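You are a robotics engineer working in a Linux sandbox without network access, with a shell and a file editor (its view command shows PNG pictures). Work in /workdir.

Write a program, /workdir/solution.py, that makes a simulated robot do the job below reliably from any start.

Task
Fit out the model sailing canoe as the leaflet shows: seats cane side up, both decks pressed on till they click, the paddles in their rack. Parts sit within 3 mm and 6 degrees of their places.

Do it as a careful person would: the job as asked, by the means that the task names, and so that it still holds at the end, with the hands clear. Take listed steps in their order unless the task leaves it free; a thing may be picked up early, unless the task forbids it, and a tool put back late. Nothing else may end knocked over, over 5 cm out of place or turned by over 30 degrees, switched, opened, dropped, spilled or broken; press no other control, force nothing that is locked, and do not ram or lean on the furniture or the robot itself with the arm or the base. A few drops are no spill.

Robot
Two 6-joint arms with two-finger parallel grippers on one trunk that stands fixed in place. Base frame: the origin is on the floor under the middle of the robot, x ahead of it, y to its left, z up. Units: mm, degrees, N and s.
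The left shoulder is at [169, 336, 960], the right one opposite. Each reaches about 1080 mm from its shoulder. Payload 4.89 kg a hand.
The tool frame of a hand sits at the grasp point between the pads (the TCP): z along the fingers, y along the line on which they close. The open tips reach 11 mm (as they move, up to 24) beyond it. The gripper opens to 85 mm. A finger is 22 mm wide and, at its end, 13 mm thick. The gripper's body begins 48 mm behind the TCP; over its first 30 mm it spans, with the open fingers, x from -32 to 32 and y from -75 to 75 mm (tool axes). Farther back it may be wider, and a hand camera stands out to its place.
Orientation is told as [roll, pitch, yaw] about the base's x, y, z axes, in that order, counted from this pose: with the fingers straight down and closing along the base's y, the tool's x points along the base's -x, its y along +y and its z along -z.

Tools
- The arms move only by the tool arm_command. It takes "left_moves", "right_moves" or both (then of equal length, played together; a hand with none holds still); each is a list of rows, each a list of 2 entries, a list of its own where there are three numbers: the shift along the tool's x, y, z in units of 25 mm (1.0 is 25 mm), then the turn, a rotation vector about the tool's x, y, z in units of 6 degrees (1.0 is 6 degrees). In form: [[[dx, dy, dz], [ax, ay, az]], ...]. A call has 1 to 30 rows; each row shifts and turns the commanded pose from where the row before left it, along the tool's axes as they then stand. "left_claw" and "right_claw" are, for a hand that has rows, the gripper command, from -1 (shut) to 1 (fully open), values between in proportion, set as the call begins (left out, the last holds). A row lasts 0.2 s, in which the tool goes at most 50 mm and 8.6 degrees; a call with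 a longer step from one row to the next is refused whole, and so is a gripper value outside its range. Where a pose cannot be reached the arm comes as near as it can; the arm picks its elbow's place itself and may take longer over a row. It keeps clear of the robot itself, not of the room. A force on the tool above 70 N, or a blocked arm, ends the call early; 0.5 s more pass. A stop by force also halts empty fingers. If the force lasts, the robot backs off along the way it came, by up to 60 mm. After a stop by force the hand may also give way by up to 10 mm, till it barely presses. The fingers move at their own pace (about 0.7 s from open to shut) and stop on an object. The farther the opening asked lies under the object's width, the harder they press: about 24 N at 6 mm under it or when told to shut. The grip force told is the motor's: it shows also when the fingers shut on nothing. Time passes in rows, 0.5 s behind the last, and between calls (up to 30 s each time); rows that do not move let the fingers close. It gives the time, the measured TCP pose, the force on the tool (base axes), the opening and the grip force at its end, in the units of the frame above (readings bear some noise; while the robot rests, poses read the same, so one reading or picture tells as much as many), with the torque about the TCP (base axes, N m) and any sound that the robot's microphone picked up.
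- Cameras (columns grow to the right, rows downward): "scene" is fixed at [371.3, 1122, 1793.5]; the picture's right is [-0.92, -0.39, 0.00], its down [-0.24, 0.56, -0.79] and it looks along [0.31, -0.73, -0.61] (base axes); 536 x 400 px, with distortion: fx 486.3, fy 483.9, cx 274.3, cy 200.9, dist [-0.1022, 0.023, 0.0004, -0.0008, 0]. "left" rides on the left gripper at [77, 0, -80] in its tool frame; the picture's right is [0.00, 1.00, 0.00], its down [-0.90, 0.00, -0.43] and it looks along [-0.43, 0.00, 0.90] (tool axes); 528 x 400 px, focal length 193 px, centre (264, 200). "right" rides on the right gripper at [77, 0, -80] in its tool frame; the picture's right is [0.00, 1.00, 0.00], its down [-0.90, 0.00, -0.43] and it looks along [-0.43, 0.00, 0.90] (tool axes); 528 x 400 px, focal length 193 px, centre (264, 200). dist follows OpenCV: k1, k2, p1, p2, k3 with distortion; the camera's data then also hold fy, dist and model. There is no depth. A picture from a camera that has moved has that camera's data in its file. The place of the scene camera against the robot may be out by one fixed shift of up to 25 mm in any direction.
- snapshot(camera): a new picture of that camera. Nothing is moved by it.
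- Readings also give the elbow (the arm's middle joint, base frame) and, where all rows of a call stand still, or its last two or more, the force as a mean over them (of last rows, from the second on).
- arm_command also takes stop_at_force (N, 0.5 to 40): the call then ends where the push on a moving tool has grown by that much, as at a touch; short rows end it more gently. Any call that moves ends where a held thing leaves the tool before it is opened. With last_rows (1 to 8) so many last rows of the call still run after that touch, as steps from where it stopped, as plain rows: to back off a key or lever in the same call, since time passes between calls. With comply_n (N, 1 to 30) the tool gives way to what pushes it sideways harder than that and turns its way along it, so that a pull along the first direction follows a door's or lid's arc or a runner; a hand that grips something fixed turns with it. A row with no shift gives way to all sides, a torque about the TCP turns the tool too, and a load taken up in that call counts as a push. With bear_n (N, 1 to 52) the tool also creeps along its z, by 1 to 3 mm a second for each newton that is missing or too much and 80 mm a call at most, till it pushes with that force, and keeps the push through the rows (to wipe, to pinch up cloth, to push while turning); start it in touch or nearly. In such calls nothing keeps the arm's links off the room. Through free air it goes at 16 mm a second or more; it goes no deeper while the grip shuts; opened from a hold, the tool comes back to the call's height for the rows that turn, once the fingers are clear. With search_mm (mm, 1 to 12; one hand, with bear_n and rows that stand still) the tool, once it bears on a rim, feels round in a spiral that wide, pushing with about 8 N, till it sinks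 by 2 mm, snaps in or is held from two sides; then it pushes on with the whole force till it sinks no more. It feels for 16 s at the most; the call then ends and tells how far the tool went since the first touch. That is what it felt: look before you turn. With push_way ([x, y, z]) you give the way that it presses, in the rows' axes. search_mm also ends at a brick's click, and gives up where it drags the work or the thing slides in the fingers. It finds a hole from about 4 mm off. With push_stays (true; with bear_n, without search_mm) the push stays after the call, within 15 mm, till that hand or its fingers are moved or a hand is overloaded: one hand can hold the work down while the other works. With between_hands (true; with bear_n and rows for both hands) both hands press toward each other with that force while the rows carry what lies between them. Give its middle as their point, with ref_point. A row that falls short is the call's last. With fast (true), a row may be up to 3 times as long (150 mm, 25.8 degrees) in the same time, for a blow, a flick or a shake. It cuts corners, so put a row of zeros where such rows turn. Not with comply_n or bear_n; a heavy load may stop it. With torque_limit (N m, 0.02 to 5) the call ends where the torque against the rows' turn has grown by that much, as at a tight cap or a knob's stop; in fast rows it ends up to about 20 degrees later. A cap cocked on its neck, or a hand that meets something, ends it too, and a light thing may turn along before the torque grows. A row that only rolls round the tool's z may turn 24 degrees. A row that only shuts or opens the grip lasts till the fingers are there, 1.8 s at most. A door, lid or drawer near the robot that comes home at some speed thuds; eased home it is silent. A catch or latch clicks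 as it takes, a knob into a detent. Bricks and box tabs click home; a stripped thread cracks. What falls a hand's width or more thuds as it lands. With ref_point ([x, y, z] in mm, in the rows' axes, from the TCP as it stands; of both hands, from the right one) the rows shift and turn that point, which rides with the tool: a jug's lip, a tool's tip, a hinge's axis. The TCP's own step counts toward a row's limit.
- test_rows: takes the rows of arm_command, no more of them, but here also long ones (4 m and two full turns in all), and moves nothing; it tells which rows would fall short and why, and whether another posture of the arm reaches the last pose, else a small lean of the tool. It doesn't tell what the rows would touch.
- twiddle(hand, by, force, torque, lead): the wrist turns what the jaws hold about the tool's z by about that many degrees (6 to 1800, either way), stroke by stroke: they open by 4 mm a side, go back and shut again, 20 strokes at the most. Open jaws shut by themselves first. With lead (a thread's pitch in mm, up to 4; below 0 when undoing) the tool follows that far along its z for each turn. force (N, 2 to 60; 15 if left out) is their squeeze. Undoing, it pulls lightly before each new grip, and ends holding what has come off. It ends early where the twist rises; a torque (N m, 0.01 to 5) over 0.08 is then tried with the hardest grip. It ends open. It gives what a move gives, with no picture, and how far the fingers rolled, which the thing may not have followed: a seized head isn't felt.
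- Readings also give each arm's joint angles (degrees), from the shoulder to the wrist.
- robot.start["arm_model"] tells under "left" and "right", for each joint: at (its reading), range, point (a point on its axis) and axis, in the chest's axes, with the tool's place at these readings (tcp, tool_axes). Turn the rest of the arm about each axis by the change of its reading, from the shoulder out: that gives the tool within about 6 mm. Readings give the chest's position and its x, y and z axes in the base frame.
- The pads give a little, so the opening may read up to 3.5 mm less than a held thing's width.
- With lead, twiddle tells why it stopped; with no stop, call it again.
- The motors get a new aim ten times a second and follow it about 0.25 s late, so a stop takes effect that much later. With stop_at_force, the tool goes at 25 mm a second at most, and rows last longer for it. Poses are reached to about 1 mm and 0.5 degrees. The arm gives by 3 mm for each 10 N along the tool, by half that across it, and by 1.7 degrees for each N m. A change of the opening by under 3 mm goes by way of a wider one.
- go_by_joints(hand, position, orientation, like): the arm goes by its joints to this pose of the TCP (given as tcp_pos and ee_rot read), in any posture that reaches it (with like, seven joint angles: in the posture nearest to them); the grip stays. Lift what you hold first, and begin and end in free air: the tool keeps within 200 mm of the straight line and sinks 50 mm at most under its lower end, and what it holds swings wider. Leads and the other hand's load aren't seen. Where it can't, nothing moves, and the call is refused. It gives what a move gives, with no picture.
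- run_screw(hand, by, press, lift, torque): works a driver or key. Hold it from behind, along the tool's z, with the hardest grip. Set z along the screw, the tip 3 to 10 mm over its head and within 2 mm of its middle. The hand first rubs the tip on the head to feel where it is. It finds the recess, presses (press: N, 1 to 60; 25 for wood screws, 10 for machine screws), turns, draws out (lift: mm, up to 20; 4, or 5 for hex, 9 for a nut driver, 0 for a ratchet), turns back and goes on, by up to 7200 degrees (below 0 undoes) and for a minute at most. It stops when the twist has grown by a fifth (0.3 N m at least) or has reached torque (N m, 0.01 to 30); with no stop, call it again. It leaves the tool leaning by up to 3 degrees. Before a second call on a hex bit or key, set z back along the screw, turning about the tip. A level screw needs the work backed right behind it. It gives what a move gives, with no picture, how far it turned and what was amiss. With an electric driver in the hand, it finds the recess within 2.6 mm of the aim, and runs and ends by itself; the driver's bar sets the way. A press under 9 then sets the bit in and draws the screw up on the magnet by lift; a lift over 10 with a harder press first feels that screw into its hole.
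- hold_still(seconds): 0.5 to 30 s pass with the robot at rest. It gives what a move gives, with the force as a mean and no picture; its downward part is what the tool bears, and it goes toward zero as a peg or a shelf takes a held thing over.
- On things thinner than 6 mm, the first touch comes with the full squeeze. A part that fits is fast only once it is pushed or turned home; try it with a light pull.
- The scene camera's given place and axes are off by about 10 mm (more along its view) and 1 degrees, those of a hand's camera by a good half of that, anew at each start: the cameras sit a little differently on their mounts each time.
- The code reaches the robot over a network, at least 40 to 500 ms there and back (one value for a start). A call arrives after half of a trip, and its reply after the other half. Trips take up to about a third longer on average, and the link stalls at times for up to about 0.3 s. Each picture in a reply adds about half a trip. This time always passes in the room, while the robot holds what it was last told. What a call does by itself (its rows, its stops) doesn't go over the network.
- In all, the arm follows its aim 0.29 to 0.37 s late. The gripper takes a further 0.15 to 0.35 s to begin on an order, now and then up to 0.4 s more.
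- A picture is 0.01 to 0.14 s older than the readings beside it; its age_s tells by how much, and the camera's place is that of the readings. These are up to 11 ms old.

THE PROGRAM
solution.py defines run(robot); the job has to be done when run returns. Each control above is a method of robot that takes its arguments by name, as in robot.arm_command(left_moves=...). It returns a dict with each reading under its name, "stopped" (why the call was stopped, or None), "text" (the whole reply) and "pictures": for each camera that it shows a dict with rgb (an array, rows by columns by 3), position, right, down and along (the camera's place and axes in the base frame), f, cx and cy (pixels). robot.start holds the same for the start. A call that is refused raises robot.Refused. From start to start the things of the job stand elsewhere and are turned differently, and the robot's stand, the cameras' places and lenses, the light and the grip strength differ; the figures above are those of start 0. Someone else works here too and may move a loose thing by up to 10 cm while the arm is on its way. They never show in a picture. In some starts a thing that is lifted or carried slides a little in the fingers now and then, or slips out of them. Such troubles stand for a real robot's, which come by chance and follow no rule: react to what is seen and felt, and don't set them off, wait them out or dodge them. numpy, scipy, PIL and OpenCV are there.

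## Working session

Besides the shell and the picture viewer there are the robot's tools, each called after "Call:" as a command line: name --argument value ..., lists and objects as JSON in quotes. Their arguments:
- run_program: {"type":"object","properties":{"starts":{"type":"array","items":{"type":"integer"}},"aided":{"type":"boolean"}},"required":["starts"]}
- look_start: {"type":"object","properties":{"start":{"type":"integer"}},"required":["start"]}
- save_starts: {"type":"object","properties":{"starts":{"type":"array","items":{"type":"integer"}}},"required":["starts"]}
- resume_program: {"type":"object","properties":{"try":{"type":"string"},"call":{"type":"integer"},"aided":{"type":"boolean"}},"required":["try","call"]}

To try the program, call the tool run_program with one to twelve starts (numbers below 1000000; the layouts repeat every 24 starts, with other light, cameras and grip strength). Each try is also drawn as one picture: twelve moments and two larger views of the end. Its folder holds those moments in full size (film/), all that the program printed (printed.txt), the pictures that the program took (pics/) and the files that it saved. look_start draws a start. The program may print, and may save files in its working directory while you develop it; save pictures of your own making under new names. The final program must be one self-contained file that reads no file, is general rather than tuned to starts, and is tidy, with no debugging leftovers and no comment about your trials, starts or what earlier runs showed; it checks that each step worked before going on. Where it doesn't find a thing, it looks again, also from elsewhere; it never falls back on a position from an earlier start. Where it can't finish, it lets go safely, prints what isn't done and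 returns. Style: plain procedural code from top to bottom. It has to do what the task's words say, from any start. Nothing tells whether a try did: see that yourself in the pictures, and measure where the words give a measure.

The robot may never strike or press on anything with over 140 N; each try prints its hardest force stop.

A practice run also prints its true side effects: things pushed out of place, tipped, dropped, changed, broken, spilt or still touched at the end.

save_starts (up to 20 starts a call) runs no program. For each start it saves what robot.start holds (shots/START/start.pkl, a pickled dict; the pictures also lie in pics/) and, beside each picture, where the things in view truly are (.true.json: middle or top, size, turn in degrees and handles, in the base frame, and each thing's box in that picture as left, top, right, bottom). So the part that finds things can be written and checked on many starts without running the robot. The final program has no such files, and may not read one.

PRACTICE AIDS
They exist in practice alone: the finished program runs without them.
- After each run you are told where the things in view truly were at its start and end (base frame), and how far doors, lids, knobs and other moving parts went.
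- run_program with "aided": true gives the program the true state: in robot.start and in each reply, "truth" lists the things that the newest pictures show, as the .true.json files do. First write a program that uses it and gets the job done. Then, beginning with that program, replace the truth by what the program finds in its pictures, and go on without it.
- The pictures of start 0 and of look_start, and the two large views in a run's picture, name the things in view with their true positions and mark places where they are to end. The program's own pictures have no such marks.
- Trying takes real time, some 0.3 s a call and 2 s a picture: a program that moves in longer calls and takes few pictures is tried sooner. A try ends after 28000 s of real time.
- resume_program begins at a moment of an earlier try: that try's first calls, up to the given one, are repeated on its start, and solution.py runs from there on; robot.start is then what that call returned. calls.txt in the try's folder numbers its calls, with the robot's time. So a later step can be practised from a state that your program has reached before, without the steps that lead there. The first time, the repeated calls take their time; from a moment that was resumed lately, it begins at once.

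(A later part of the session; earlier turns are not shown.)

View /tmp/a.png

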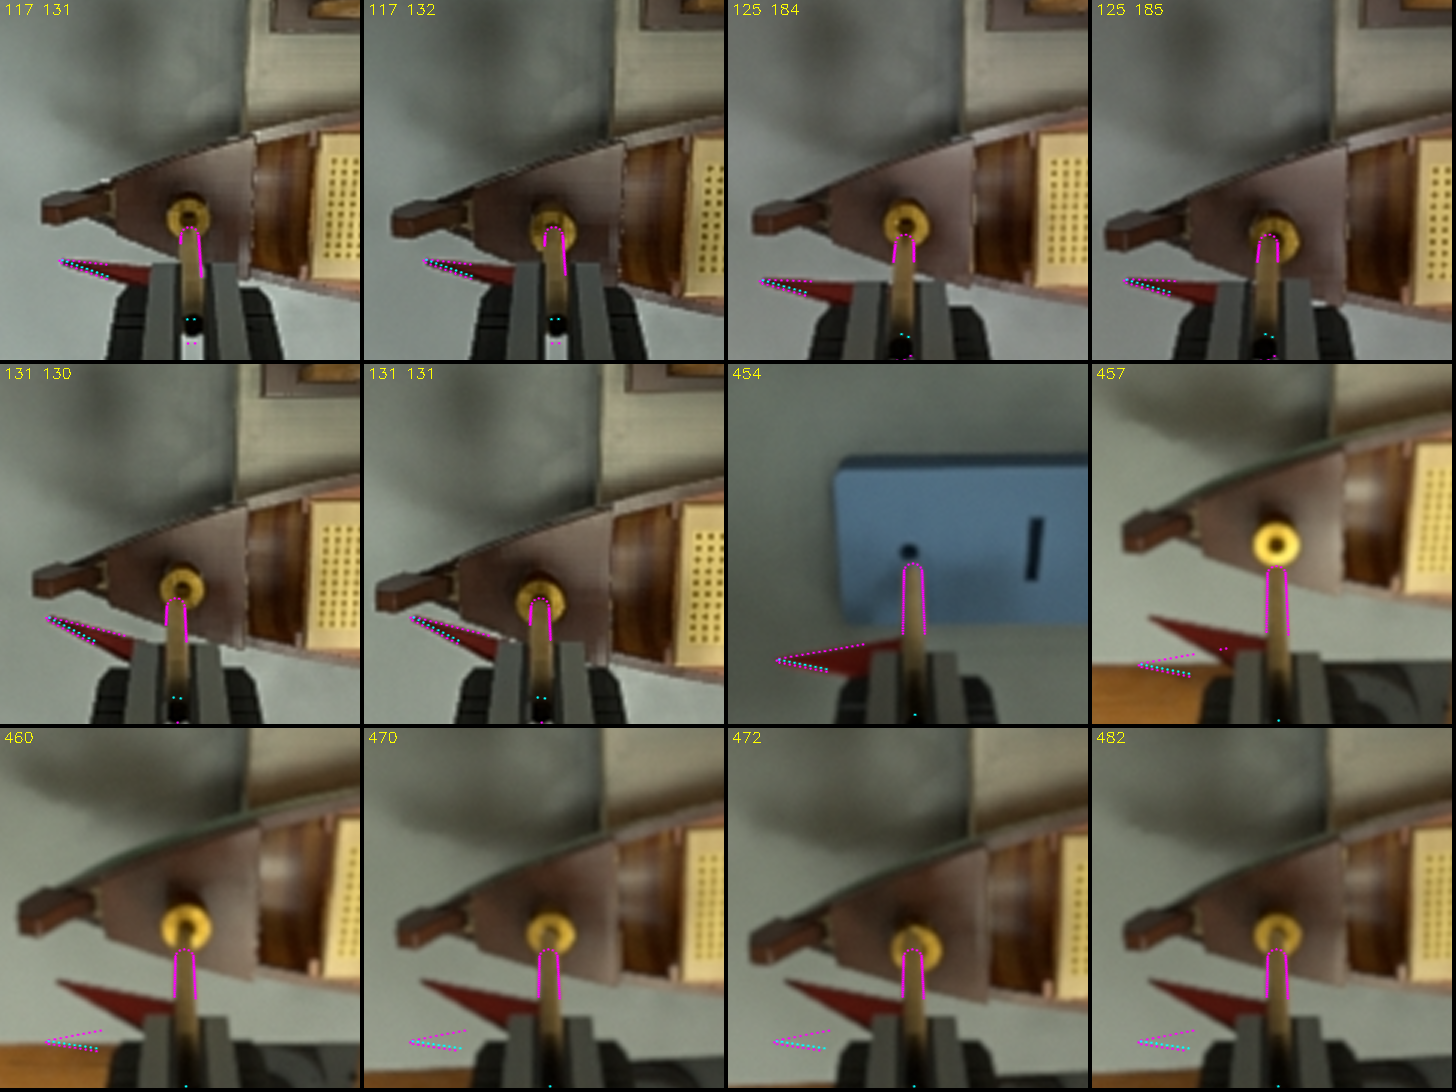

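```bash
cd /workdir && ls && ls dev old && wc -l src/* && cat build.sh && diff -r old/src_033 src
```

```text
__pycache__
build.sh
dev
old
pics
runs
shots
show_truth.py
solution.py
src
start0
tab.py
dev:
E4.pkl
ba.py
c1.py
c2.py
c3.py
c4.py
c5.py
c6.py
cal.pkl
collector.py
d_survey_old.py
ed.py
ends.py
f1.py
f2.py
f3.py
f4.py
f5.py
f6.py
g1.py
h1.py
h2.py
h3.py
h4.py
k1.py
k2.py
k3.py
k4.py
k5.py
k6.py
k7.py
k8.py
k9.py
lg.sh
lib.py
lying.py
mont.py
motion.py
o1.py
o2.py
ortho.py
ov.py
p1.py
p2.py
p2prof.py
p3.py
p4.py
p5.py
p6.py
p7.py
poses.pkl
proto.py
proto2.py
q1.py
q2.py
r138.py
r139.py
replay.py
roll.py
roll2.py
roll3.py
s1.py
s10.py
s11.py
s12.py
s2.py
s3.py
s4.py
s5.py
s6.py
s7.py
s8.py
s9.py
t.py
t1.py
t2.py
t3.py
t4.py
t5.py
t6.py
t7.py
t9.py
tilepics.py
top.py
trace.py
v1.py
v2.py
v3.py
wrap.py
x_drag.py
x_drop.py
x_flip.py
x_search.py
x_settle.py
y1.py
y2.py
y3.py

old:
src_021
src_022
src_023
src_024
src_026
src_027
src_028
src_033
   210 src/a_geometry.py
   162 src/b_models.py
   336 src/c_vision.py
   269 src/d_arms.py
   368 src/e_finding.py
   229 src/f_planning.py
   418 src/g_job.py
  1992 total
#!/bin/sh
cd /workdir
cat src/[a-y]_*.py > solution.py
[ "$1" = dev ] && cat dev/wrap.py >> solution.py
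[ -n "$2" ] && cat "$2" >> solution.py
python3 -m py_compile solution.py && wc -l solution.py
diff -r old/src_033/g_job.py src/g_job.py
59a60,67
> def flag_roll(world, view, pose):
>     """The angle by which the pennant has rolled between the pads, if the view doesn't show its flag as at that pose."""
>     faces, red, angles = world["shapes"]["pennant"]["faces"], PAINTS.index("red"), np.arange(-45, 46, 1.5)
>     flags = np.array([moved(pose @ turn("z", angle), faces[faces[:, 7] == red, :3]) for angle in angles])
>     redness = sample((view["paints"][red] / np.float32(255) - 0.3) * view["free"], project(world, view, flags)[0]).mean(1)
>     return angles[redness.argmax()] if redness[len(angles) // 2] < 0 and redness.max() > 0.02 else 0
> 
> 
68,69c76,81
<     for ways, wariness in ((SLIDING, 0), (ALONG_PADS + 2 * rolling(world), 0.06)):
<         best = before
---
>     guesses = [(before, SLIDING, 0), (before, ALONG_PADS + 2 * rolling(world), 0.06)]
>     roll = world["held"]["name"] == "pennant" and flag_roll(world, view, before)
>     if roll:
>         guesses.append((before @ turn("z", roll), SLIDING, 0))
>     for start, ways, wariness in guesses:
>         best = start
74c86
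<             slides = poses @ inverse(before) @ pads - pads
---
>             slides = poses @ inverse(start) @ pads - pads
77a90
>     DBG(finds)
```

```bash
cd /workdir && cat src/g_job.py
```

```text
# ---------------------------------------------------------------- watching the held part

SLIGHTLY = np.array([1, 1, 0.4, 0.5, 0.5, 1.5])
JUST_TAKEN = np.array([1.0, 0.5, 0.5, 0.7, 1.0, 0.7])
CARRIED = np.array([0.3, 0.2, 0.2, 0.15, 0.25, 0.2])
SLIDING = np.array([1, 0, 1, 0, 0, 0])
ALONG_PADS = np.array([1, 0, 1, 0, 1, 0])


def still_held(world):
    """Whether the fingers still close on the part; if not, it counts as fallen and the hand rises clear of it."""
    held = world["held"]
    if held and gap_of(world, held["hand"]) < held["width"] - 2.5:
        tool, world["held"] = tool_of(world, held["hand"]), None
        world["fallen"][held["name"]] = tool @ held["pose"]
        world["poses"].pop(held["name"], None)
        go(world, held["hand"], shift(z=70) @ tool)
    return world["held"] is not None


def pads_of(world, view):
    """The frame in which the pads touch the held part: they close along its y, and its z points down as nearly as it can."""
    pads = view["tool"] @ shift(z=finger_tip(view["gap"]) - (12 if world["held"]["name"] in DECKS else 5))
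    return pads @ turn("y", np.degrees(np.arctan2(-pads[2, 0], -pads[2, 2])))


def rolling(world):
    """How much more freely the held part turns than a flat one would: round handles roll, and the bow deck rocks on its knob's head."""
    name = world["held"]["name"]
    return np.array([0, 0, 0, name == "bow deck", 0, name in DECKS + POLES])


def contours(view):
    """For each pixel, the direction of the picture's edge there as a vector of twice the angle; short where it is faint."""
    logs = cv2.GaussianBlur(np.log(view["rgb"] + 12), (0, 0), 0.8)
    right, down = cv2.Sobel(logs, -1, 1, 0), cv2.Sobel(logs, -1, 0, 1)
    vectors = np.dstack([(right ** 2 - down ** 2).sum(2), (2 * right * down).sum(2)])
    return vectors / (np.linalg.norm(vectors, axis=2, keepdims=True) + 0.1)


def note_marks(world, view):
    """Notes the edges and the grain that the view shows on the held part, to tell later whether it has slid."""
    held, camera, vectors = world["held"], camera_of(world, view), contours(view)
    shape, pose = world["shapes"][held["name"]], view["tool"] @ held["pose"]
    mask, corners = np.zeros_like(view["free"]), project(world, view, moved(pose, shape["corners"]))[0]
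    for solid in shape["solids"]:
        cv2.fillConvexPoly(mask, cv2.convexHull(corners[solid].round().astype(np.int32)), 1)
    spots = np.argwhere(mask * cv2.erode(view["free"], np.ones((3, 3))) * (np.linalg.norm(vectors, axis=2) > 0.3))[:, ::-1]
    spots = spots[::len(spots) // 500 + 1]
    cloud = moved(pose, shape["cloud"])
    pixels, local = project(world, view, cloud[~hidden_by(shape, pose, camera[:3, 3], cloud)])
    depths = local[cKDTree(pixels).query(spots)[1], 2:]
    points = moved(camera, np.c_[(spots - view["centre"]) / view["f"] * depths, depths])
    seen = in_sight(world, view, points, [held["name"]])
    held["marks"] = moved(inverse(pose), points[seen]), sample(vectors, spots[seen]), inverse(camera) @ pose


def flag_roll(world, view, pose):
    """The angle by which the pennant has rolled between the pads, if the view doesn't show its flag as at that pose."""
    faces, red, angles = world["shapes"]["pennant"]["faces"], PAINTS.index("red"), np.arange(-45, 46, 1.5)
    flags = np.array([moved(pose @ turn("z", angle), faces[faces[:, 7] == red, :3]) for angle in angles])
    redness = sample((view["paints"][red] / np.float32(255) - 0.3) * view["free"], project(world, view, flags)[0]).mean(1)
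    return angles[redness.argmax()] if redness[len(angles) // 2] < 0 and redness.max() > 0.02 else 0


def follow_marks(world, view):
    """The held part's pose in a later view, and the share of its marks that is met there.

    Between the pads it can only slide, which it mostly does downward, and swing; a round handle may also roll.
    """
    points, vectors, relative = world["held"]["marks"]
    pads, image = pads_of(world, view), contours(view)
    before, finds = camera_of(world, view) @ relative, []
    guesses = [(before, SLIDING, 0), (before, ALONG_PADS + 2 * rolling(world), 0.06)]
    roll = world["held"]["name"] == "pennant" and flag_roll(world, view, before)
    if roll:
        guesses.append((before @ turn("z", roll), SLIDING, 0))
    for start, ways, wariness in guesses:
        best = start
        for scale, count in ((3, 1500), (2, 500), (1, 300), (0.5, 200), (0.25, 100), (0.12, 100)):
            poses = np.array([best, *scattered(world, np.tile(best, (count, 1, 1)), scale * ways, pads)])
            pixels = project(world, view, points @ poses[:, :3, :3].transpose(0, 2, 1) + poses[:, None, :3, 3])[0]
            met = (sample(image, pixels) * vectors).sum((1, 2)) / ((vectors ** 2).sum() + 2)
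            slides = poses @ inverse(start) @ pads - pads
            scores = met - np.linalg.norm(slides[:, :3, 3] * (0.02, 0.02, 0.004), axis=1) - 0.6 * np.linalg.norm(slides[:, :3, :3], axis=(1, 2))
            best = poses[scores.argmax()]
        finds.append((scores.max() - wariness, best, met[scores.argmax()]))
    DBG(finds)
    return max(finds, key=lambda found: found[0])[1:]


def measure_grip(world, spread):
    """Looks how the held part sits in the fingers. Returns the picture, or None if the part can't be made out."""
    held = world["held"]
    view = look(world, held["hand"])
    pose, share = follow_marks(world, view)
    pose, met = fit_edges(world, held["name"], pose, [view], spread + rolling(world), pads_of(world, view), reaches=(4, 3, 2, 2))
    if share < 0.2 and met < 0.6:
        return None
    world["poses"][held["name"]], held["pose"] = pose, inverse(view["tool"]) @ pose
    note_marks(world, view)
    return view


# ---------------------------------------------------------------- moving parts

# Where a part is tried, from its aim, if it doesn't sink in: along the pads and across them.
FEELING_ROUND = [(0, 0)] + [(side * along, side * across) for along, across in
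                            ((0.7, 0), (0, 0.6), (1.5, 0), (0.8, 0.8), (0.8, -0.8), (2.3, 0), (0, 1.4)) for side in (1, -1)]
HEAVIEST_PART = 0.7


def let_go(world):
    """Opens the fingers a little and lifts them off the part."""
    held, world["held"] = world["held"], None
    tool = tool_of(world, held["hand"])
    pose = world["poses"][held["name"]] = tool @ held["pose"]
    if held["name"] in world["fallen"] or pose[2, 2] < 0.9:
        world["fallen"][held["name"]] = pose
    command(world, held["hand"], [STILL] * 4, held["opening"])
    glide(world, held["hand"], rising(tool, HOVER), 4)


def lower(world, target):
    """Lowers the held part till it touches or the tool is at the target, and lets go."""
    if still_held(world):
        glide(world, world["held"]["hand"], target, 2.5, stop_at_force=3)
    if still_held(world):
        let_go(world)


def set_down(world, goal):
    """Lays the held part at a pose on the table, or as near to it as the fingers allow. Returns whether the hand is free."""
    held = world["held"]
    target = goal @ inverse(held["pose"])
    target[2, 3] += max(0, world["table"] + 1 - lowest(target[None], held["width"], load_of(world, held["hand"]))[0])
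    if (np.isfinite(strain(world, held["hand"], target[None])[0] + crowding(target, held["width"], held["opening"], obstacles(world, [held["name"]])))
            and travel(world, held["hand"], rising(target, HOVER))):
        lower(world, target)
    return not still_held(world)


def put_aside(world):
    """Frees the hand, if it still holds a part: that goes to a free spot, or else back where it came from."""
    if still_held(world):
        name = world["held"]["name"]
        spots = free_spots(world, name)
        goals = [tipped(world, name, spot, tilt) for tilt in RIGHTING + ANYHOW for spot in spots]
        any(set_down(world, goal) for goal in goals + [world["held"]["from"]])


def seems_moved(world, name, view):
    """Whether a last look at a part shows it to be no longer where it was; not so if it has been found there again."""
    pose, evidence = world["poses"][name], evidence_for(world, name, [view])
    if apart(pose, world["doubted"])[0] < 2:
        return False
    here = refined(world, name, pose, [view], evidence, SLIGHTLY)
    seeds = scattered(world, np.tile(pose, (400, 1, 1)), np.array([10, 10, 0, 0, 0, 6]))
    other = search(world, name, seeds, [view], evidence, np.array([2, 2, 0.1, 0.1, 0.1, 2]), keep=(4, 2))
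    return merit(here) < 0.6 or merit(other) > merit(here) + 0.15 and apart(other[0], pose)[0] > 3


def take(world, name, plan, views):
    """Grips a part as planned and lifts it. Returns whether it is well held."""
    hand = plan["hand"]
    if not travel(world, hand, rising(world["poses"][name] @ plan["grip"], HOVER), plan["opening"]):
        return False
    view = look(world, hand)
    if seems_moved(world, name, view):
        world["doubted"] = world["poses"][name]
        return False
    pose = world["poses"][name] = fit_edges(world, name, world["poses"][name], [*views, view], SLIGHTLY, reaches=(3, 2, 2))[0]
    target = pose @ plan["grip"]
    target[2, 3] += max(0, world["table"] + 1 - lowest(target[None], plan["width"])[0])
    glide(world, hand, rising(target, HOVER - 8))
    if glide(world, hand, target, 3, stop_at_force=4):
        if name in IN_BLOCK and lowest(target[None], plan["width"])[0] < world["table"] + 2.5:
            bear_down(world, hand, 2, target[2, 3] - 2)
        left_over = difference(inverse(tool_of(world, hand)) @ target, np.eye(4)) * ALONG_PADS
        command(world, hand, [STILL] * 4, 0)
        if abs(gap_of(world, hand) - plan["width"]) < 2.5:
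            world["held"] = {"name": name, "hand": hand, "pose": nudged(np.eye(4), left_over) @ inverse(target) @ pose,
                             "width": plan["width"], "opening": min(plan["width"] + 8, plan["opening"]), "from": pose, "clicked": False}
            return lift(world, target)
        command(world, hand, [STILL] * 4, plan["opening"])
    world["missed"].append(target)
    glide(world, hand, rising(target, HOVER))
    return False


def lift(world, grip):
    """Lifts the part that has just been gripped, or lets it be if it sticks or brings more along. Returns whether it is well held."""
    held = world["held"]
    hand, name, start = held["hand"], held["name"], held["from"]
    world["put in"].discard(name)
    note_marks(world, look(world, hand))
    if name in IN_BLOCK and start[2, 2] > 0.99:
        # A part that leans in its hole binds there.
        grip = levelled(start, (0, 0, 8)) @ inverse(start) @ grip
        glide(world, hand, grip, 1.5, stop_at_force=3)
    free = still_held(world) and glide(world, hand, rising(grip, max(HOVER, PLACES[name][1] + 8)), 4, stop_at_force=10)
    if not free or name in IN_BLOCK and weight_on(world, hand) > HEAVIEST_PART:
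        lower(world, grip)
    return still_held(world) and measure_grip(world, JUST_TAKEN) is not None


def aim(world, place):
    """Looks at the held part and at the hull. Returns the part's goal, or None if the part can't be made out."""
    view = measure_grip(world, CARRIED)
    if view is None:
        return None
    hull, met = fit_edges(world, "hull", world["poses"]["hull"], [view], [0.4, 0.4, 0.15, 0.03, 0.03, 0.1])
    if met < 0.55:
        return None
    if apart(hull, world["poses"]["hull"])[0] > 1.5:
        move_hull(world, hull)
    return hull @ place


def feel_length(world, goal):
    """A tall part that bears while its foot should still be over the rim of its place has slid down by that much."""
    if still_held(world) and world["held"]["name"] in IN_BLOCK:
        held, tool = world["held"], tool_of(world, world["held"]["hand"])
        slid = (tool @ held["pose"])[2, 3] - goal[2, 3] - PLACES[held["name"]][1]
        if 1.5 < slid < 12:
            held["pose"] = inverse(tool) @ shift(z=-slid) @ tool @ held["pose"]
            note_marks(world, look(world, held["hand"]))


def press_home(world, goal):
    """Lowers the held part till it bears; feels a plank into its place, presses a deck till it clicks. Returns whether it went home."""
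    held = world["held"]
    hand, name, seat = held["hand"], held["name"], (goal @ inverse(held["pose"]))[2, 3]
    bear_down(world, hand, 3, seat + 0.8)
    if name in PLANKS and still_held(world) and tool_of(world, hand)[2, 3] > seat + 2.5:
        command(world, hand, [STILL] * 5, bear_n=4, search_mm=2, push_way=downward(world, hand))
        bear_down(world, hand, 3, seat + 0.8)
    if not still_held(world):
        return False
    if name in DECKS:
        for force in (6, 14):
            if not held["clicked"] and tool_of(world, hand)[2, 3] < seat + 3:
                bear_down(world, hand, force, seat)
                bear_down(world, hand, 2, seat)
        return still_held(world) and held["clicked"]
    pose, share = follow_marks(world, look(world, hand))
    step = difference(pose, goal)
    if name in IN_BLOCK:
        feel_length(world, goal)
        return tool_of(world, hand)[2, 3] < seat + 6.5 and np.linalg.norm(step[3:5]) < 8
    return share > 0.2 and -8 < step[2] < 1.6 and np.linalg.norm(step[3:]) < 3


def hover(world, place, offset):
    """Brings the held part, by sight, to just over its place in the hull. Returns its goal, or None if that fails."""
    held = world["held"]
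    depth, across = PLACES[held["name"]][1], tool_of(world, held["hand"])[:3, 1]
    for height in (depth + 4, depth + 2.5):
        goal = aim(world, place) if still_held(world) else None
        if goal is None:
            return None
        over = shift(*offset @ np.array([np.cross(across, (0, 0, 1)), across])[:, :2], height) @ goal @ inverse(held["pose"])
        if not glide(world, held["hand"], over, stop_at_force=4):
            feel_length(world, goal)
            return None
    settle(world, held["hand"], over, held["pose"][:3, 3])
    return goal if still_held(world) else None


def insert(world, goal):
    """Carries the held part to its place and sets it in. Returns whether it went home."""
    held, mishaps = world["held"], 0
    hand, name, depth = held["hand"], held["name"], PLACES[held["name"]][1]
    place = inverse(world["poses"]["hull"]) @ goal
    for offset in FEELING_ROUND:
        above = shift(z=depth + 22) @ world["poses"]["hull"] @ place @ inverse(held["pose"])
        if not travel(world, hand, above):
            break
        goal = hover(world, place, offset)
        if goal is not None and press_home(world, goal):
            if name in POLES:
                glide(world, hand, leaning(name, goal, (0, LEANS[name])) @ world["commanded"][hand], 1.5, stop_at_force=3)
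            if not still_held(world):
                break
            world["put in"].add(name)
            world["fallen"].pop(name, None)
            let_go(world)
            return True
        if still_held(world):
            glide(world, hand, shift(z=max(above[2, 3] - tool_of(world, hand)[2, 3], 1)) @ world["commanded"][hand], 3, stop_at_force=10)
        mishaps += goal is None
        if not still_held(world) or mishaps > 3:
            break
        if goal is None and mishaps == 2:
            survey(world)
    return False


# ---------------------------------------------------------------- the job

def drag(world, name):
    """Draws a part that can't be gripped toward more room, with the shut finger tips pressed on it. Returns whether that was done."""
    plan = plan_dragging(world, name)
    if not (plan and travel(world, plan["hand"], shift(z=HOVER) @ plan["touch"], 0)):
        return False
    hand = plan["hand"]
    glide(world, hand, shift(z=4) @ plan["touch"], 3, stop_at_force=2)
    bear_down(world, hand, 3, plan["touch"][2, 3] - 6)
    glide(world, hand, shift(*plan["way"]) @ world["commanded"][hand], 2, bear_n=4, push_way=downward(world, hand))
    world["poses"][name] = world["fallen"][name] = shift(*plan["way"]) @ world["poses"][name]
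    return glide(world, hand, shift(z=HOVER) @ world["commanded"][hand], 4)


def move_part(world, name, views):
    """Takes a part to its place; if it can't be gripped well, it or what lies on it goes to a freer spot. Returns whether that worked."""
    part = lying_on(world, name) or name
    if part == name:
        plan = plan_fitting(world, name, world["poses"][name])
        if plan:
            return take(world, name, plan, views) and insert(world, plan["goal"])
    else:
        views = locate(world, part)
        if lying_on(world, name) != part:
            return True
    plan = views and plan_shifting(world, part)
    if plan:
        return take(world, part, plan, views) and set_down(world, plan["goal"])
    return views and drag(world, part)


def lean_of(world, name, pose):
    """The angle by which a paddle at that pose leans across its slot."""
    return np.degrees(pose[:3, 2] @ nearest_goal(world, name)[:3, 1])


def stand_upright(world, name):
    """A paddle that leans in its slot is pushed on till its foot is at the other wall, and then tipped back to rest on that one.

    Returns whether it had to be touched.
    """
    goal, lean = nearest_goal(world, name), lean_of(world, name, world["poses"][name])
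    plan = abs(lean) > 1.6 and plan_fitting(world, name, goal)
    if not (plan and plan["width"] < 10 and travel(world, plan["hand"], rising(goal @ plan["grip"], HOVER), plan["width"] + 24)):
        return False
    hand, target = plan["hand"], goal @ plan["grip"]
    if glide(world, hand, target, 3, stop_at_force=2):
        for push in (12 + 5.5, -12 - 1.5, 0):
            glide(world, hand, shift(*goal[:3, 1] * np.sign(lean) * push) @ target, 1, stop_at_force=1.5)
    glide(world, hand, rising(target, HOVER), 4)
    world["poses"][name] = goal
    return True


def fit_part(world, name):
    """Works on a part till it is seen to sit in its place. Returns whether it does."""
    touches = 0
    for _ in range(12):
        views = not world["held"] and locate(world, name)
        if views and in_place(world, name, world["poses"][name]):
            if name in PADDLES and touches < 2 and stand_upright(world, name):
                touches += 1
                continue
            world["fitted"].append(name)
            return True
        if not views or HELD_IN_BY.get(name) in world["fitted"]:
            break
        if not move_part(world, name, views):
            put_aside(world)
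            if world["held"]:
                break
            survey(world)
    return False


def fit_and_check(world, names, most_lean):
    """Fits parts in their order, then looks the canoe over and sees again to whatever seems out of place or leans too far in the rack.

    Returns whether the parts went in.
    """
    if not all(fit_part(world, name) for name in names):
        return False
    views, amiss = close_views(world, "hull") or overview(world), []
    for name in world["fitted"]:
        pose, met, _ = find_seated(world, name, views)
        if met < 0.3 or not in_place(world, name, pose) or name in PADDLES and abs(lean_of(world, name, pose)) > most_lean:
            amiss.append(name)
    world["fitted"] = [name for name in world["fitted"] if name not in amiss]
    for name in amiss:
        fit_part(world, name)
    return True


def withdraw(world):
    """Lets go of whatever is still held, on what lies below it, and takes both hands away."""
    put_aside(world)
    if world["held"]:
        tool = tool_of(world, world["held"]["hand"])
        lower(world, shift(z=world["table"] - lowest(tool[None], world["held"]["width"], load_of(world, world["held"]["hand"]))[0]) @ tool)
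    for hand in SIDES:
        go(world, hand, parking(hand))


def run(robot):
    world = {"robot": robot, "reading": robot.start, "chest": np.array(robot.start["chest position"]), "table": TABLE_HEIGHT,
             "random": np.random.default_rng(0), "shapes": build_shapes(), "mount": {hand: np.eye(4) for hand in SIDES},
             "poses": {}, "held": None, "doubted": np.eye(4), "missed": [], "fallen": {}, "put in": set(), "fitted": []}
    world["commanded"] = {hand: tool_of(world, hand) for hand in SIDES}
    try:
        survey(world)
        if "hull" in world["poses"] and fit_and_check(world, [name for name in PLACES if name not in POLES], 2.0):
            fit_and_check(world, POLES, 2.6)
    except robot.Refused as refusal:
        print("A call was refused:", refusal)
    withdraw(world)
    missing = [name for name in PLACES if name not in world["fitted"]]
    print("Not fitted: " + ", ".join(missing) if missing else "The canoe is fitted out.")
```

```bash
cd /workdir && cat src/f_planning.py
```

```text
# ---------------------------------------------------------------- choosing grips

HOVER = 32.0
PITCHES = (0, -12, 12, -24, 24, -36, 36, -48, 48)
MOST_COST = 30.0
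# How far a part may be rolled or stood on end as it is let go: so that it falls flat with its top up, or any other way.
FLAT = [(0, 0, 0)]
RIGHTING = FLAT + [(side * x, side * y, 0) for x, y in ((30, 0), (0, 30), (50, 0), (0, 50), (0, 70)) for side in (1, -1)]
ANYHOW = [(180, 0, 0)] + [(side * x, side * y, 0) for x, y in ((135, 0), (0, 135), (100, 0), (0, 100)) for side in (1, -1)]


def box_handles(up, middle, size, closings):
    """Handles on a box whose thickness is along z, from each face that looks up, closing along one of the given axes."""
    found, axes = [], np.eye(3)
    for top, closing, side in itertools.product(range(3), closings, (1, -1)):
        if top != closing and abs(up[top]) > 0.55 and size[closing] < 80:
            frame = frame_of(middle, side * axes[closing], np.sign(up[top]) * axes[top]) @ shift(z=size[top] / 2 - size[2])
            reach = min(size[3 - top - closing] / 2 - 9, 52)
            places = np.linspace(-reach, reach, 9) if reach > 10 else (-5, 0, 5)
            found.append((frame, size[closing], places, (-1.5, 1.3, 2.6, 4.0), 2 * (size[closing] > 30) + (top != 2)))
    return found


def edge_handles(up, corners):
    """Handles across the long edges of a plank that lies rolled on one of them."""
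    top = unit(up * (0, 1, 1))
    across, reach = np.cross(top, (1, 0, 0)), corners[:, 0].max() - 9
    return [(frame_of(top * (corners @ top).min(), side * across, top), np.ptp(corners @ across).round(1), np.linspace(-reach, reach, 9), (1.3, 4.0), 3)
            for side in (-1, 1) if np.abs(top).max() < 0.99 and abs(up[0]) < 0.85]


def stick_handles(up, along, width, cost):
    """Handles across something round that lies on its side, at a place along its z."""
    top = unit(up * (1, 1, 0))
    return [(frame_of((0, 0, along) - top * min(width / 2, 4), side * np.cross(top, (0, 0, 1)), top), width, (-3, 0, 3), (1.3,), cost)
            for side in (-1, 1) if abs(up[2]) < 0.85]


def handles(world, name, up, askew):
    """Where a part can be taken when up, in its own axes, is upward: frames that close along y with the hand toward z,
    each with the part's width, the places along x and heights that the finger tips may have, and what it costs to use it."""
    if name in PLANKS:
        corners = world["shapes"][name]["corners"]
        return box_handles(up, (0, 0, 0), np.ptp(corners, axis=0), (0, 1, 2)) + edge_handles(up, corners) * askew
    if name in DECKS:
        return ([(shift(z=10) @ turn("z", angle), 15.7, (0,), (0,), 0.3 * (angle % 90 > 0)) for angle in range(0, 360, 15)]
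                + stick_handles(up, 21, 15.7, 1) + (box_handles(up, (2, 0, 4), (56, 44.6, 7.7), (0, 2)) if up[2] < 0.7 else []))
    if name in PADDLES:
        lying = box_handles(up * (1, 1, 0), (0, 0, 125.5), (18, 8, 8), (0, 1)) + stick_handles(up, 100, 6, 3) + stick_handles(up, 78, 6, 4)
        return lying + [(shift(z=117) @ turn("z", angle), width, (0,), (0, 4), cost)
                        for width, angles, cost in ((8, (0, 180), 0), (18, (90, 270), 2)) for angle in angles]
    width, top, others = (8, 171, (179, 45, 15)) if name == "mast" else (6, 62.5, (68, 27, 10))
    # A pole is best held with its cloth to the side, where the hand's camera sees it and it hides nothing.
    return ([handle for cost, along in enumerate(others, 1) for handle in stick_handles(up, along, width, cost)]
            + [(shift(z=top) @ turn("z", angle), width, (0,), (0,), abs(np.cos(np.radians(angle)))) for angle in range(0, 360, 15)])


def grips_of(world, name, start, askew):
    """All grips on a part that lies at start, with the pads flat on it or askew: the tool's poses in the part's frame,
    and rows of width, opening and cost."""
    poses, rows = [], []
    for frame, width, places, heights, cost in handles(world, name, start[2, :3], askew):
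        for pitch, roll, play in itertools.product(PITCHES, (0, -4, 4, -8, 8) if askew else (0,), (12, 6)):
            opening, tip = min(width + play, 85), finger_tip(width)
            tool = turn("x", roll) @ turn("y", pitch) @ FINGERS_DOWN
            anchor = moved(tool, (11 * np.clip(-pitch / 45, -1, 1), 0, tip))
            bottom = moved(tool, box((-11, 11), (-opening / 2 - 7, opening / 2 + 7), (tip, tip)))[:, 2].min()
            higher_tip = (opening / 2 + 7 + width / 2) * np.sin(np.radians(abs(roll)))
            for place, height in itertools.product(places, [height for height in heights if height + higher_tip < 6.5]):
                poses.append(frame @ shift(place - anchor[0], -anchor[1], height - bottom) @ tool)
                rows.append((width, opening, cost + (pitch / 36) ** 2 + abs(roll) / 4 + abs(place) / 25
                             + max(height, 0) ** 2 / 8 + (play < 12) - 0.2 * (height < 0)))
    return np.array(poses), np.array(rows)


def crowding(pose, width, opening, scene):
    """What it costs that the hand comes near the obstacles, at a grip and on the way down to it."""
    room = 8.0
    for where, gap in ((pose, opening), (pose, width), (rising(pose, HOVER / 2), opening), (rising(pose, HOVER), opening)):
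        room = hand_room(where, gap, scene, room=room)
        if room < 0.9:
            return np.inf
    return 4 / room - 0.5


def rising(poses, rise):
    """Tool poses moved upward, but so that the pads stay in their planes."""
    closing = poses[..., :3, 1]
    way = (0, 0, 1) - closing * closing[..., 2:]
    result = poses.copy()
    result[..., :3, 3] += rise * way / np.maximum(way[..., 2:], 0.1)
    return result


def choose_grip(world, name, start, goals, depth, askew=False):
    """The best way to take a part from start to one of the goals, where it sinks in by depth; None if there is none."""
    grips, rows = grips_of(world, name, start, askew)
    coarse, points = obstacles(world, [name]), obstacles(world, [name], "cloud")[0].T
    itself = obstacles_of(moved(start, world["shapes"][name]["cloud"]))
    picks, gaps, options = start @ grips, np.unique(rows[:, :2], axis=0), []

    @functools.lru_cache(maxsize=None)
    def scene_at(x, y):
        return obstacles_of(points[np.hypot(points[:, 0] - x, points[:, 1] - y) < 100 + 1.5 * (points[:, 2] - world["table"])])

    @functools.lru_cache(maxsize=None)
    def cost_at_start(index):
        width, opening, _ = rows[index]
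        if hand_room(picks[index], opening, itself, room=1.0) < 0.9:
            return np.inf
        return crowding(picks[index], width, opening, scene_at(*start[:2, 3]))

    def further_cost(choice):
        hand, index, goal = choice
        width, opening, _ = rows[index]
        if cost_at_start(index) == np.inf:
            return np.inf
        poses = np.array([picks[index], goal @ grips[index]])
        if arm_room(world, hand, np.vstack([poses, rising(poses, HOVER)]), coarse).min() < 8:
            return np.inf
        return cost_at_start(index) + crowding(poses[1], width, min(width + 8, opening), scene_at(*goal[:2, 3]))

    def over_table(poses, indices):
        heights = np.zeros(len(poses))
        for width, opening in gaps:
            same = (rows[indices, :2] == (width, opening)).all(1)
            heights[same] = np.minimum(lowest(poses[same], width), lowest(poses[same], opening))
        return heights - world["table"]

    tried = sum(3 * (np.linalg.norm(picks[:, :3, 3] - miss[:3, 3], axis=1) < 10) * (np.abs(picks[:, :3, 1] @ miss[:3, 1]) > 0.9)
                for miss in world["missed"])
    for hand in SIDES:
        taking = rows[:, 2] + tried + (strain(world, hand, picks) + strain(world, hand, rising(picks, HOVER))) / 2
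        usable = np.flatnonzero(np.isfinite(taking) & (over_table(picks, slice(None)) > 0.7))
        for goal in goals if len(usable) else []:
            places = goal @ grips[usable]
            # What stands up beyond the fingers when it is let go on the table topples into the hand and may catch there.
            overhang = np.maximum(moved(goal, world["shapes"][name]["corners"])[:, 2].max() - places[:, 2, 3] - 8, 0) * (depth == 0)
            costs = (taking[usable] + (strain(world, hand, places) + strain(world, hand, shift(z=depth + 25) @ places)) / 2 + overhang ** 2 / 8
                     + np.maximum(1 - over_table(places, usable), 0) / 3 + 5 * (1 - goal[2, 2]) * (name not in IN_BLOCK))
            options += [(cost, (hand, index, goal)) for cost, index in zip(costs, usable) if cost < MOST_COST]
    choice, cost = cheapest(options, further_cost)
    return choice and {"hand": choice[0], "grip": grips[choice[1]], "width": rows[choice[1], 0],
                       "opening": rows[choice[1], 1], "goal": choice[2], "cost": cost}


def plan_fitting(world, name, start):
    """A way to take a part to its place. A pole that lies is first stood there with its cloth any way round."""
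    goals = goals_of(world, name)
    if name in POLES and start[2, 2] < 0.7:
        goals = [goals[0] @ turn("z", angle) for angle in range(0, 360, 30)]
    return choose_grip(world, name, start, goals, PLACES[name][1])


def free_spots(world, name):
    """Poses in which a part would lie on the table beside the hull with room all round, the handiest first."""
    shape, hull = world["shapes"][name], world["poses"]["hull"]
    stance = turn("x", np.copysign(90, world["poses"][name][2, 1]) * (name in IN_BLOCK)) @ shift(*-shape["middle"])
    x, y, yaw = np.array(list(itertools.product(range(0, 281, 20), range(-340, 341, 20), range(0, 360, 30)))).T
    spots = poses_of(np.c_[x, y, 0 * x, 0 * x, 0 * x, yaw]) @ FINGERS_DOWN
    spots[:, :3, 3] += (*hull[:2, 3], world["table"] - bottom_of(shape, stance))
    outlines = thinned(moved(stance, shape["cloud"])[:, :2], 14) @ spots[:, :2, :2].transpose(0, 2, 1) + spots[:, None, :2, 3]
    rooms = cKDTree(obstacles(world, [name])[0][:2].T).query(outlines, distance_upper_bound=50)[0].min(1).clip(1, 50)
    costs = np.where(rooms > 25, np.abs(x - 150) / 100 + np.abs(y) / 150 + 60 / rooms, np.inf)
    return [spot @ stance for spot in best_distinct(spots, -costs, 36, 70, 20)]


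def tipped(world, name, spot, tilt):
    """The pose over a spot in which a part is tipped by that rotation vector and just touches the table."""
    shape = world["shapes"][name]
    pose = spot @ shift(*shape["middle"]) @ spin(tilt) @ shift(*-shape["middle"])
    return shift(z=world["table"] - bottom_of(shape, pose)) @ pose


def plan_shifting(world, name):
    """A way to lay a part, if possible top up, on a free spot from which it can be fitted; None if there is none."""
    spots, start = free_spots(world, name), world["poses"][name]
    ways = [(FLAT, False), (FLAT, True)] if name in IN_BLOCK or start[2, 2] > 0.8 else [(RIGHTING, False)]
    if name in world["fallen"] or start[2, 2] < 0.8:
        ways += [(RIGHTING + ANYHOW, False), (RIGHTING + ANYHOW, True)]
    for tilts, askew in ways:
        left = spots
        while left:
            landings = [(spot, tipped(world, name, spot, tilt)) for spot in left[:12] for tilt in tilts]
            plan = choose_grip(world, name, start, [goal for _, goal in landings], 0, askew)
            chosen = plan and next(spot for spot, goal in landings if goal is plan["goal"])
            if plan and plan_fitting(world, name, chosen):
                return plan
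            left = [spot for spot in left if spot is not chosen] if plan else left[12:]
    return None


def plan_dragging(world, name):
    """Where the shut fingers can touch the top of a lying part, and the way to draw it that gains the most room; None if there is none."""
    shape, pose, scene = world["shapes"][name], world["poses"][name], obstacles(world, [name], "cloud")
    cloud, middle = moved(pose, shape["cloud"]), moved(pose, shape["middle"])
    beside = cKDTree(scene[0].T[scene[0][2] > cloud[:, 2].min() + 2])
    ways = np.c_[circle(0, 0, 25), np.zeros(16)]
    rooms = np.array([[beside.query(cloud + way * share)[0].min() for share in (0, 0.2, 0.6, 1)] for way in ways])
    gains = rooms[:, 3] - rooms[:, 0] - 10 * (rooms[:, 0] - rooms.min(1))
    way, near = ways[gains.argmax()], cloud[np.linalg.norm(cloud[:, :2] - middle[:2], axis=1) < 8]
    if gains.max() < 2 or not len(near) or name in IN_BLOCK and pose[2, 2] > 0.7:
        return None
    touches = poses_of(np.c_[np.zeros((108, 3)), list(itertools.product((-20, 0, 20), (0, -20, -40), range(0, 360, 30)))])
    tips = touches[:, :3, :3] @ box((-11, 11), (-7, 7), [finger_tip(0)]).T
    touches[:, :3, 3] = np.r_[middle[:2], near[:, 2].max()] - np.array([tip[:, tip[2] < tip[2].min() + 1].mean(1) for tip in tips])

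    def hindrance(choice):
        hand, touch = choice
        stroke = np.array([shift(*way * share) @ touch for share in (0, 0.5, 1)])
        return sum(crowding(one, 0, 0, scene) for one in stroke) if arm_room(world, hand, stroke, scene).min() > 8 else np.inf

    choice = cheapest([(cost, (hand, touch)) for hand in SIDES for touch, cost in
                       zip(touches, strain(world, hand, touches) + strain(world, hand, shift(*way[:2], HOVER) @ touches))], hindrance)[0]
    return choice and {"hand": choice[0], "touch": choice[1], "way": way}


def lying_on(world, name):
    """The loose part that lies on this one, or None."""
    corners = world["shapes"][name]["corners"]
    low, high = corners.min(0), corners.max(0)
    for other in PLANKS + DECKS:
        if {name, other} <= set(world["poses"]) and other not in (name, *world["fitted"]) and world["poses"][name][2, 2] > 0.7:
            points = moved(inverse(world["poses"][name]) @ world["poses"][other], world["shapes"][other]["cloud"])
            if ((points > (low[0] + 2, low[1] + 2, high[2])) & (points < high + (-2, -2, 8))).all(1).any():
                return other
    return None
```

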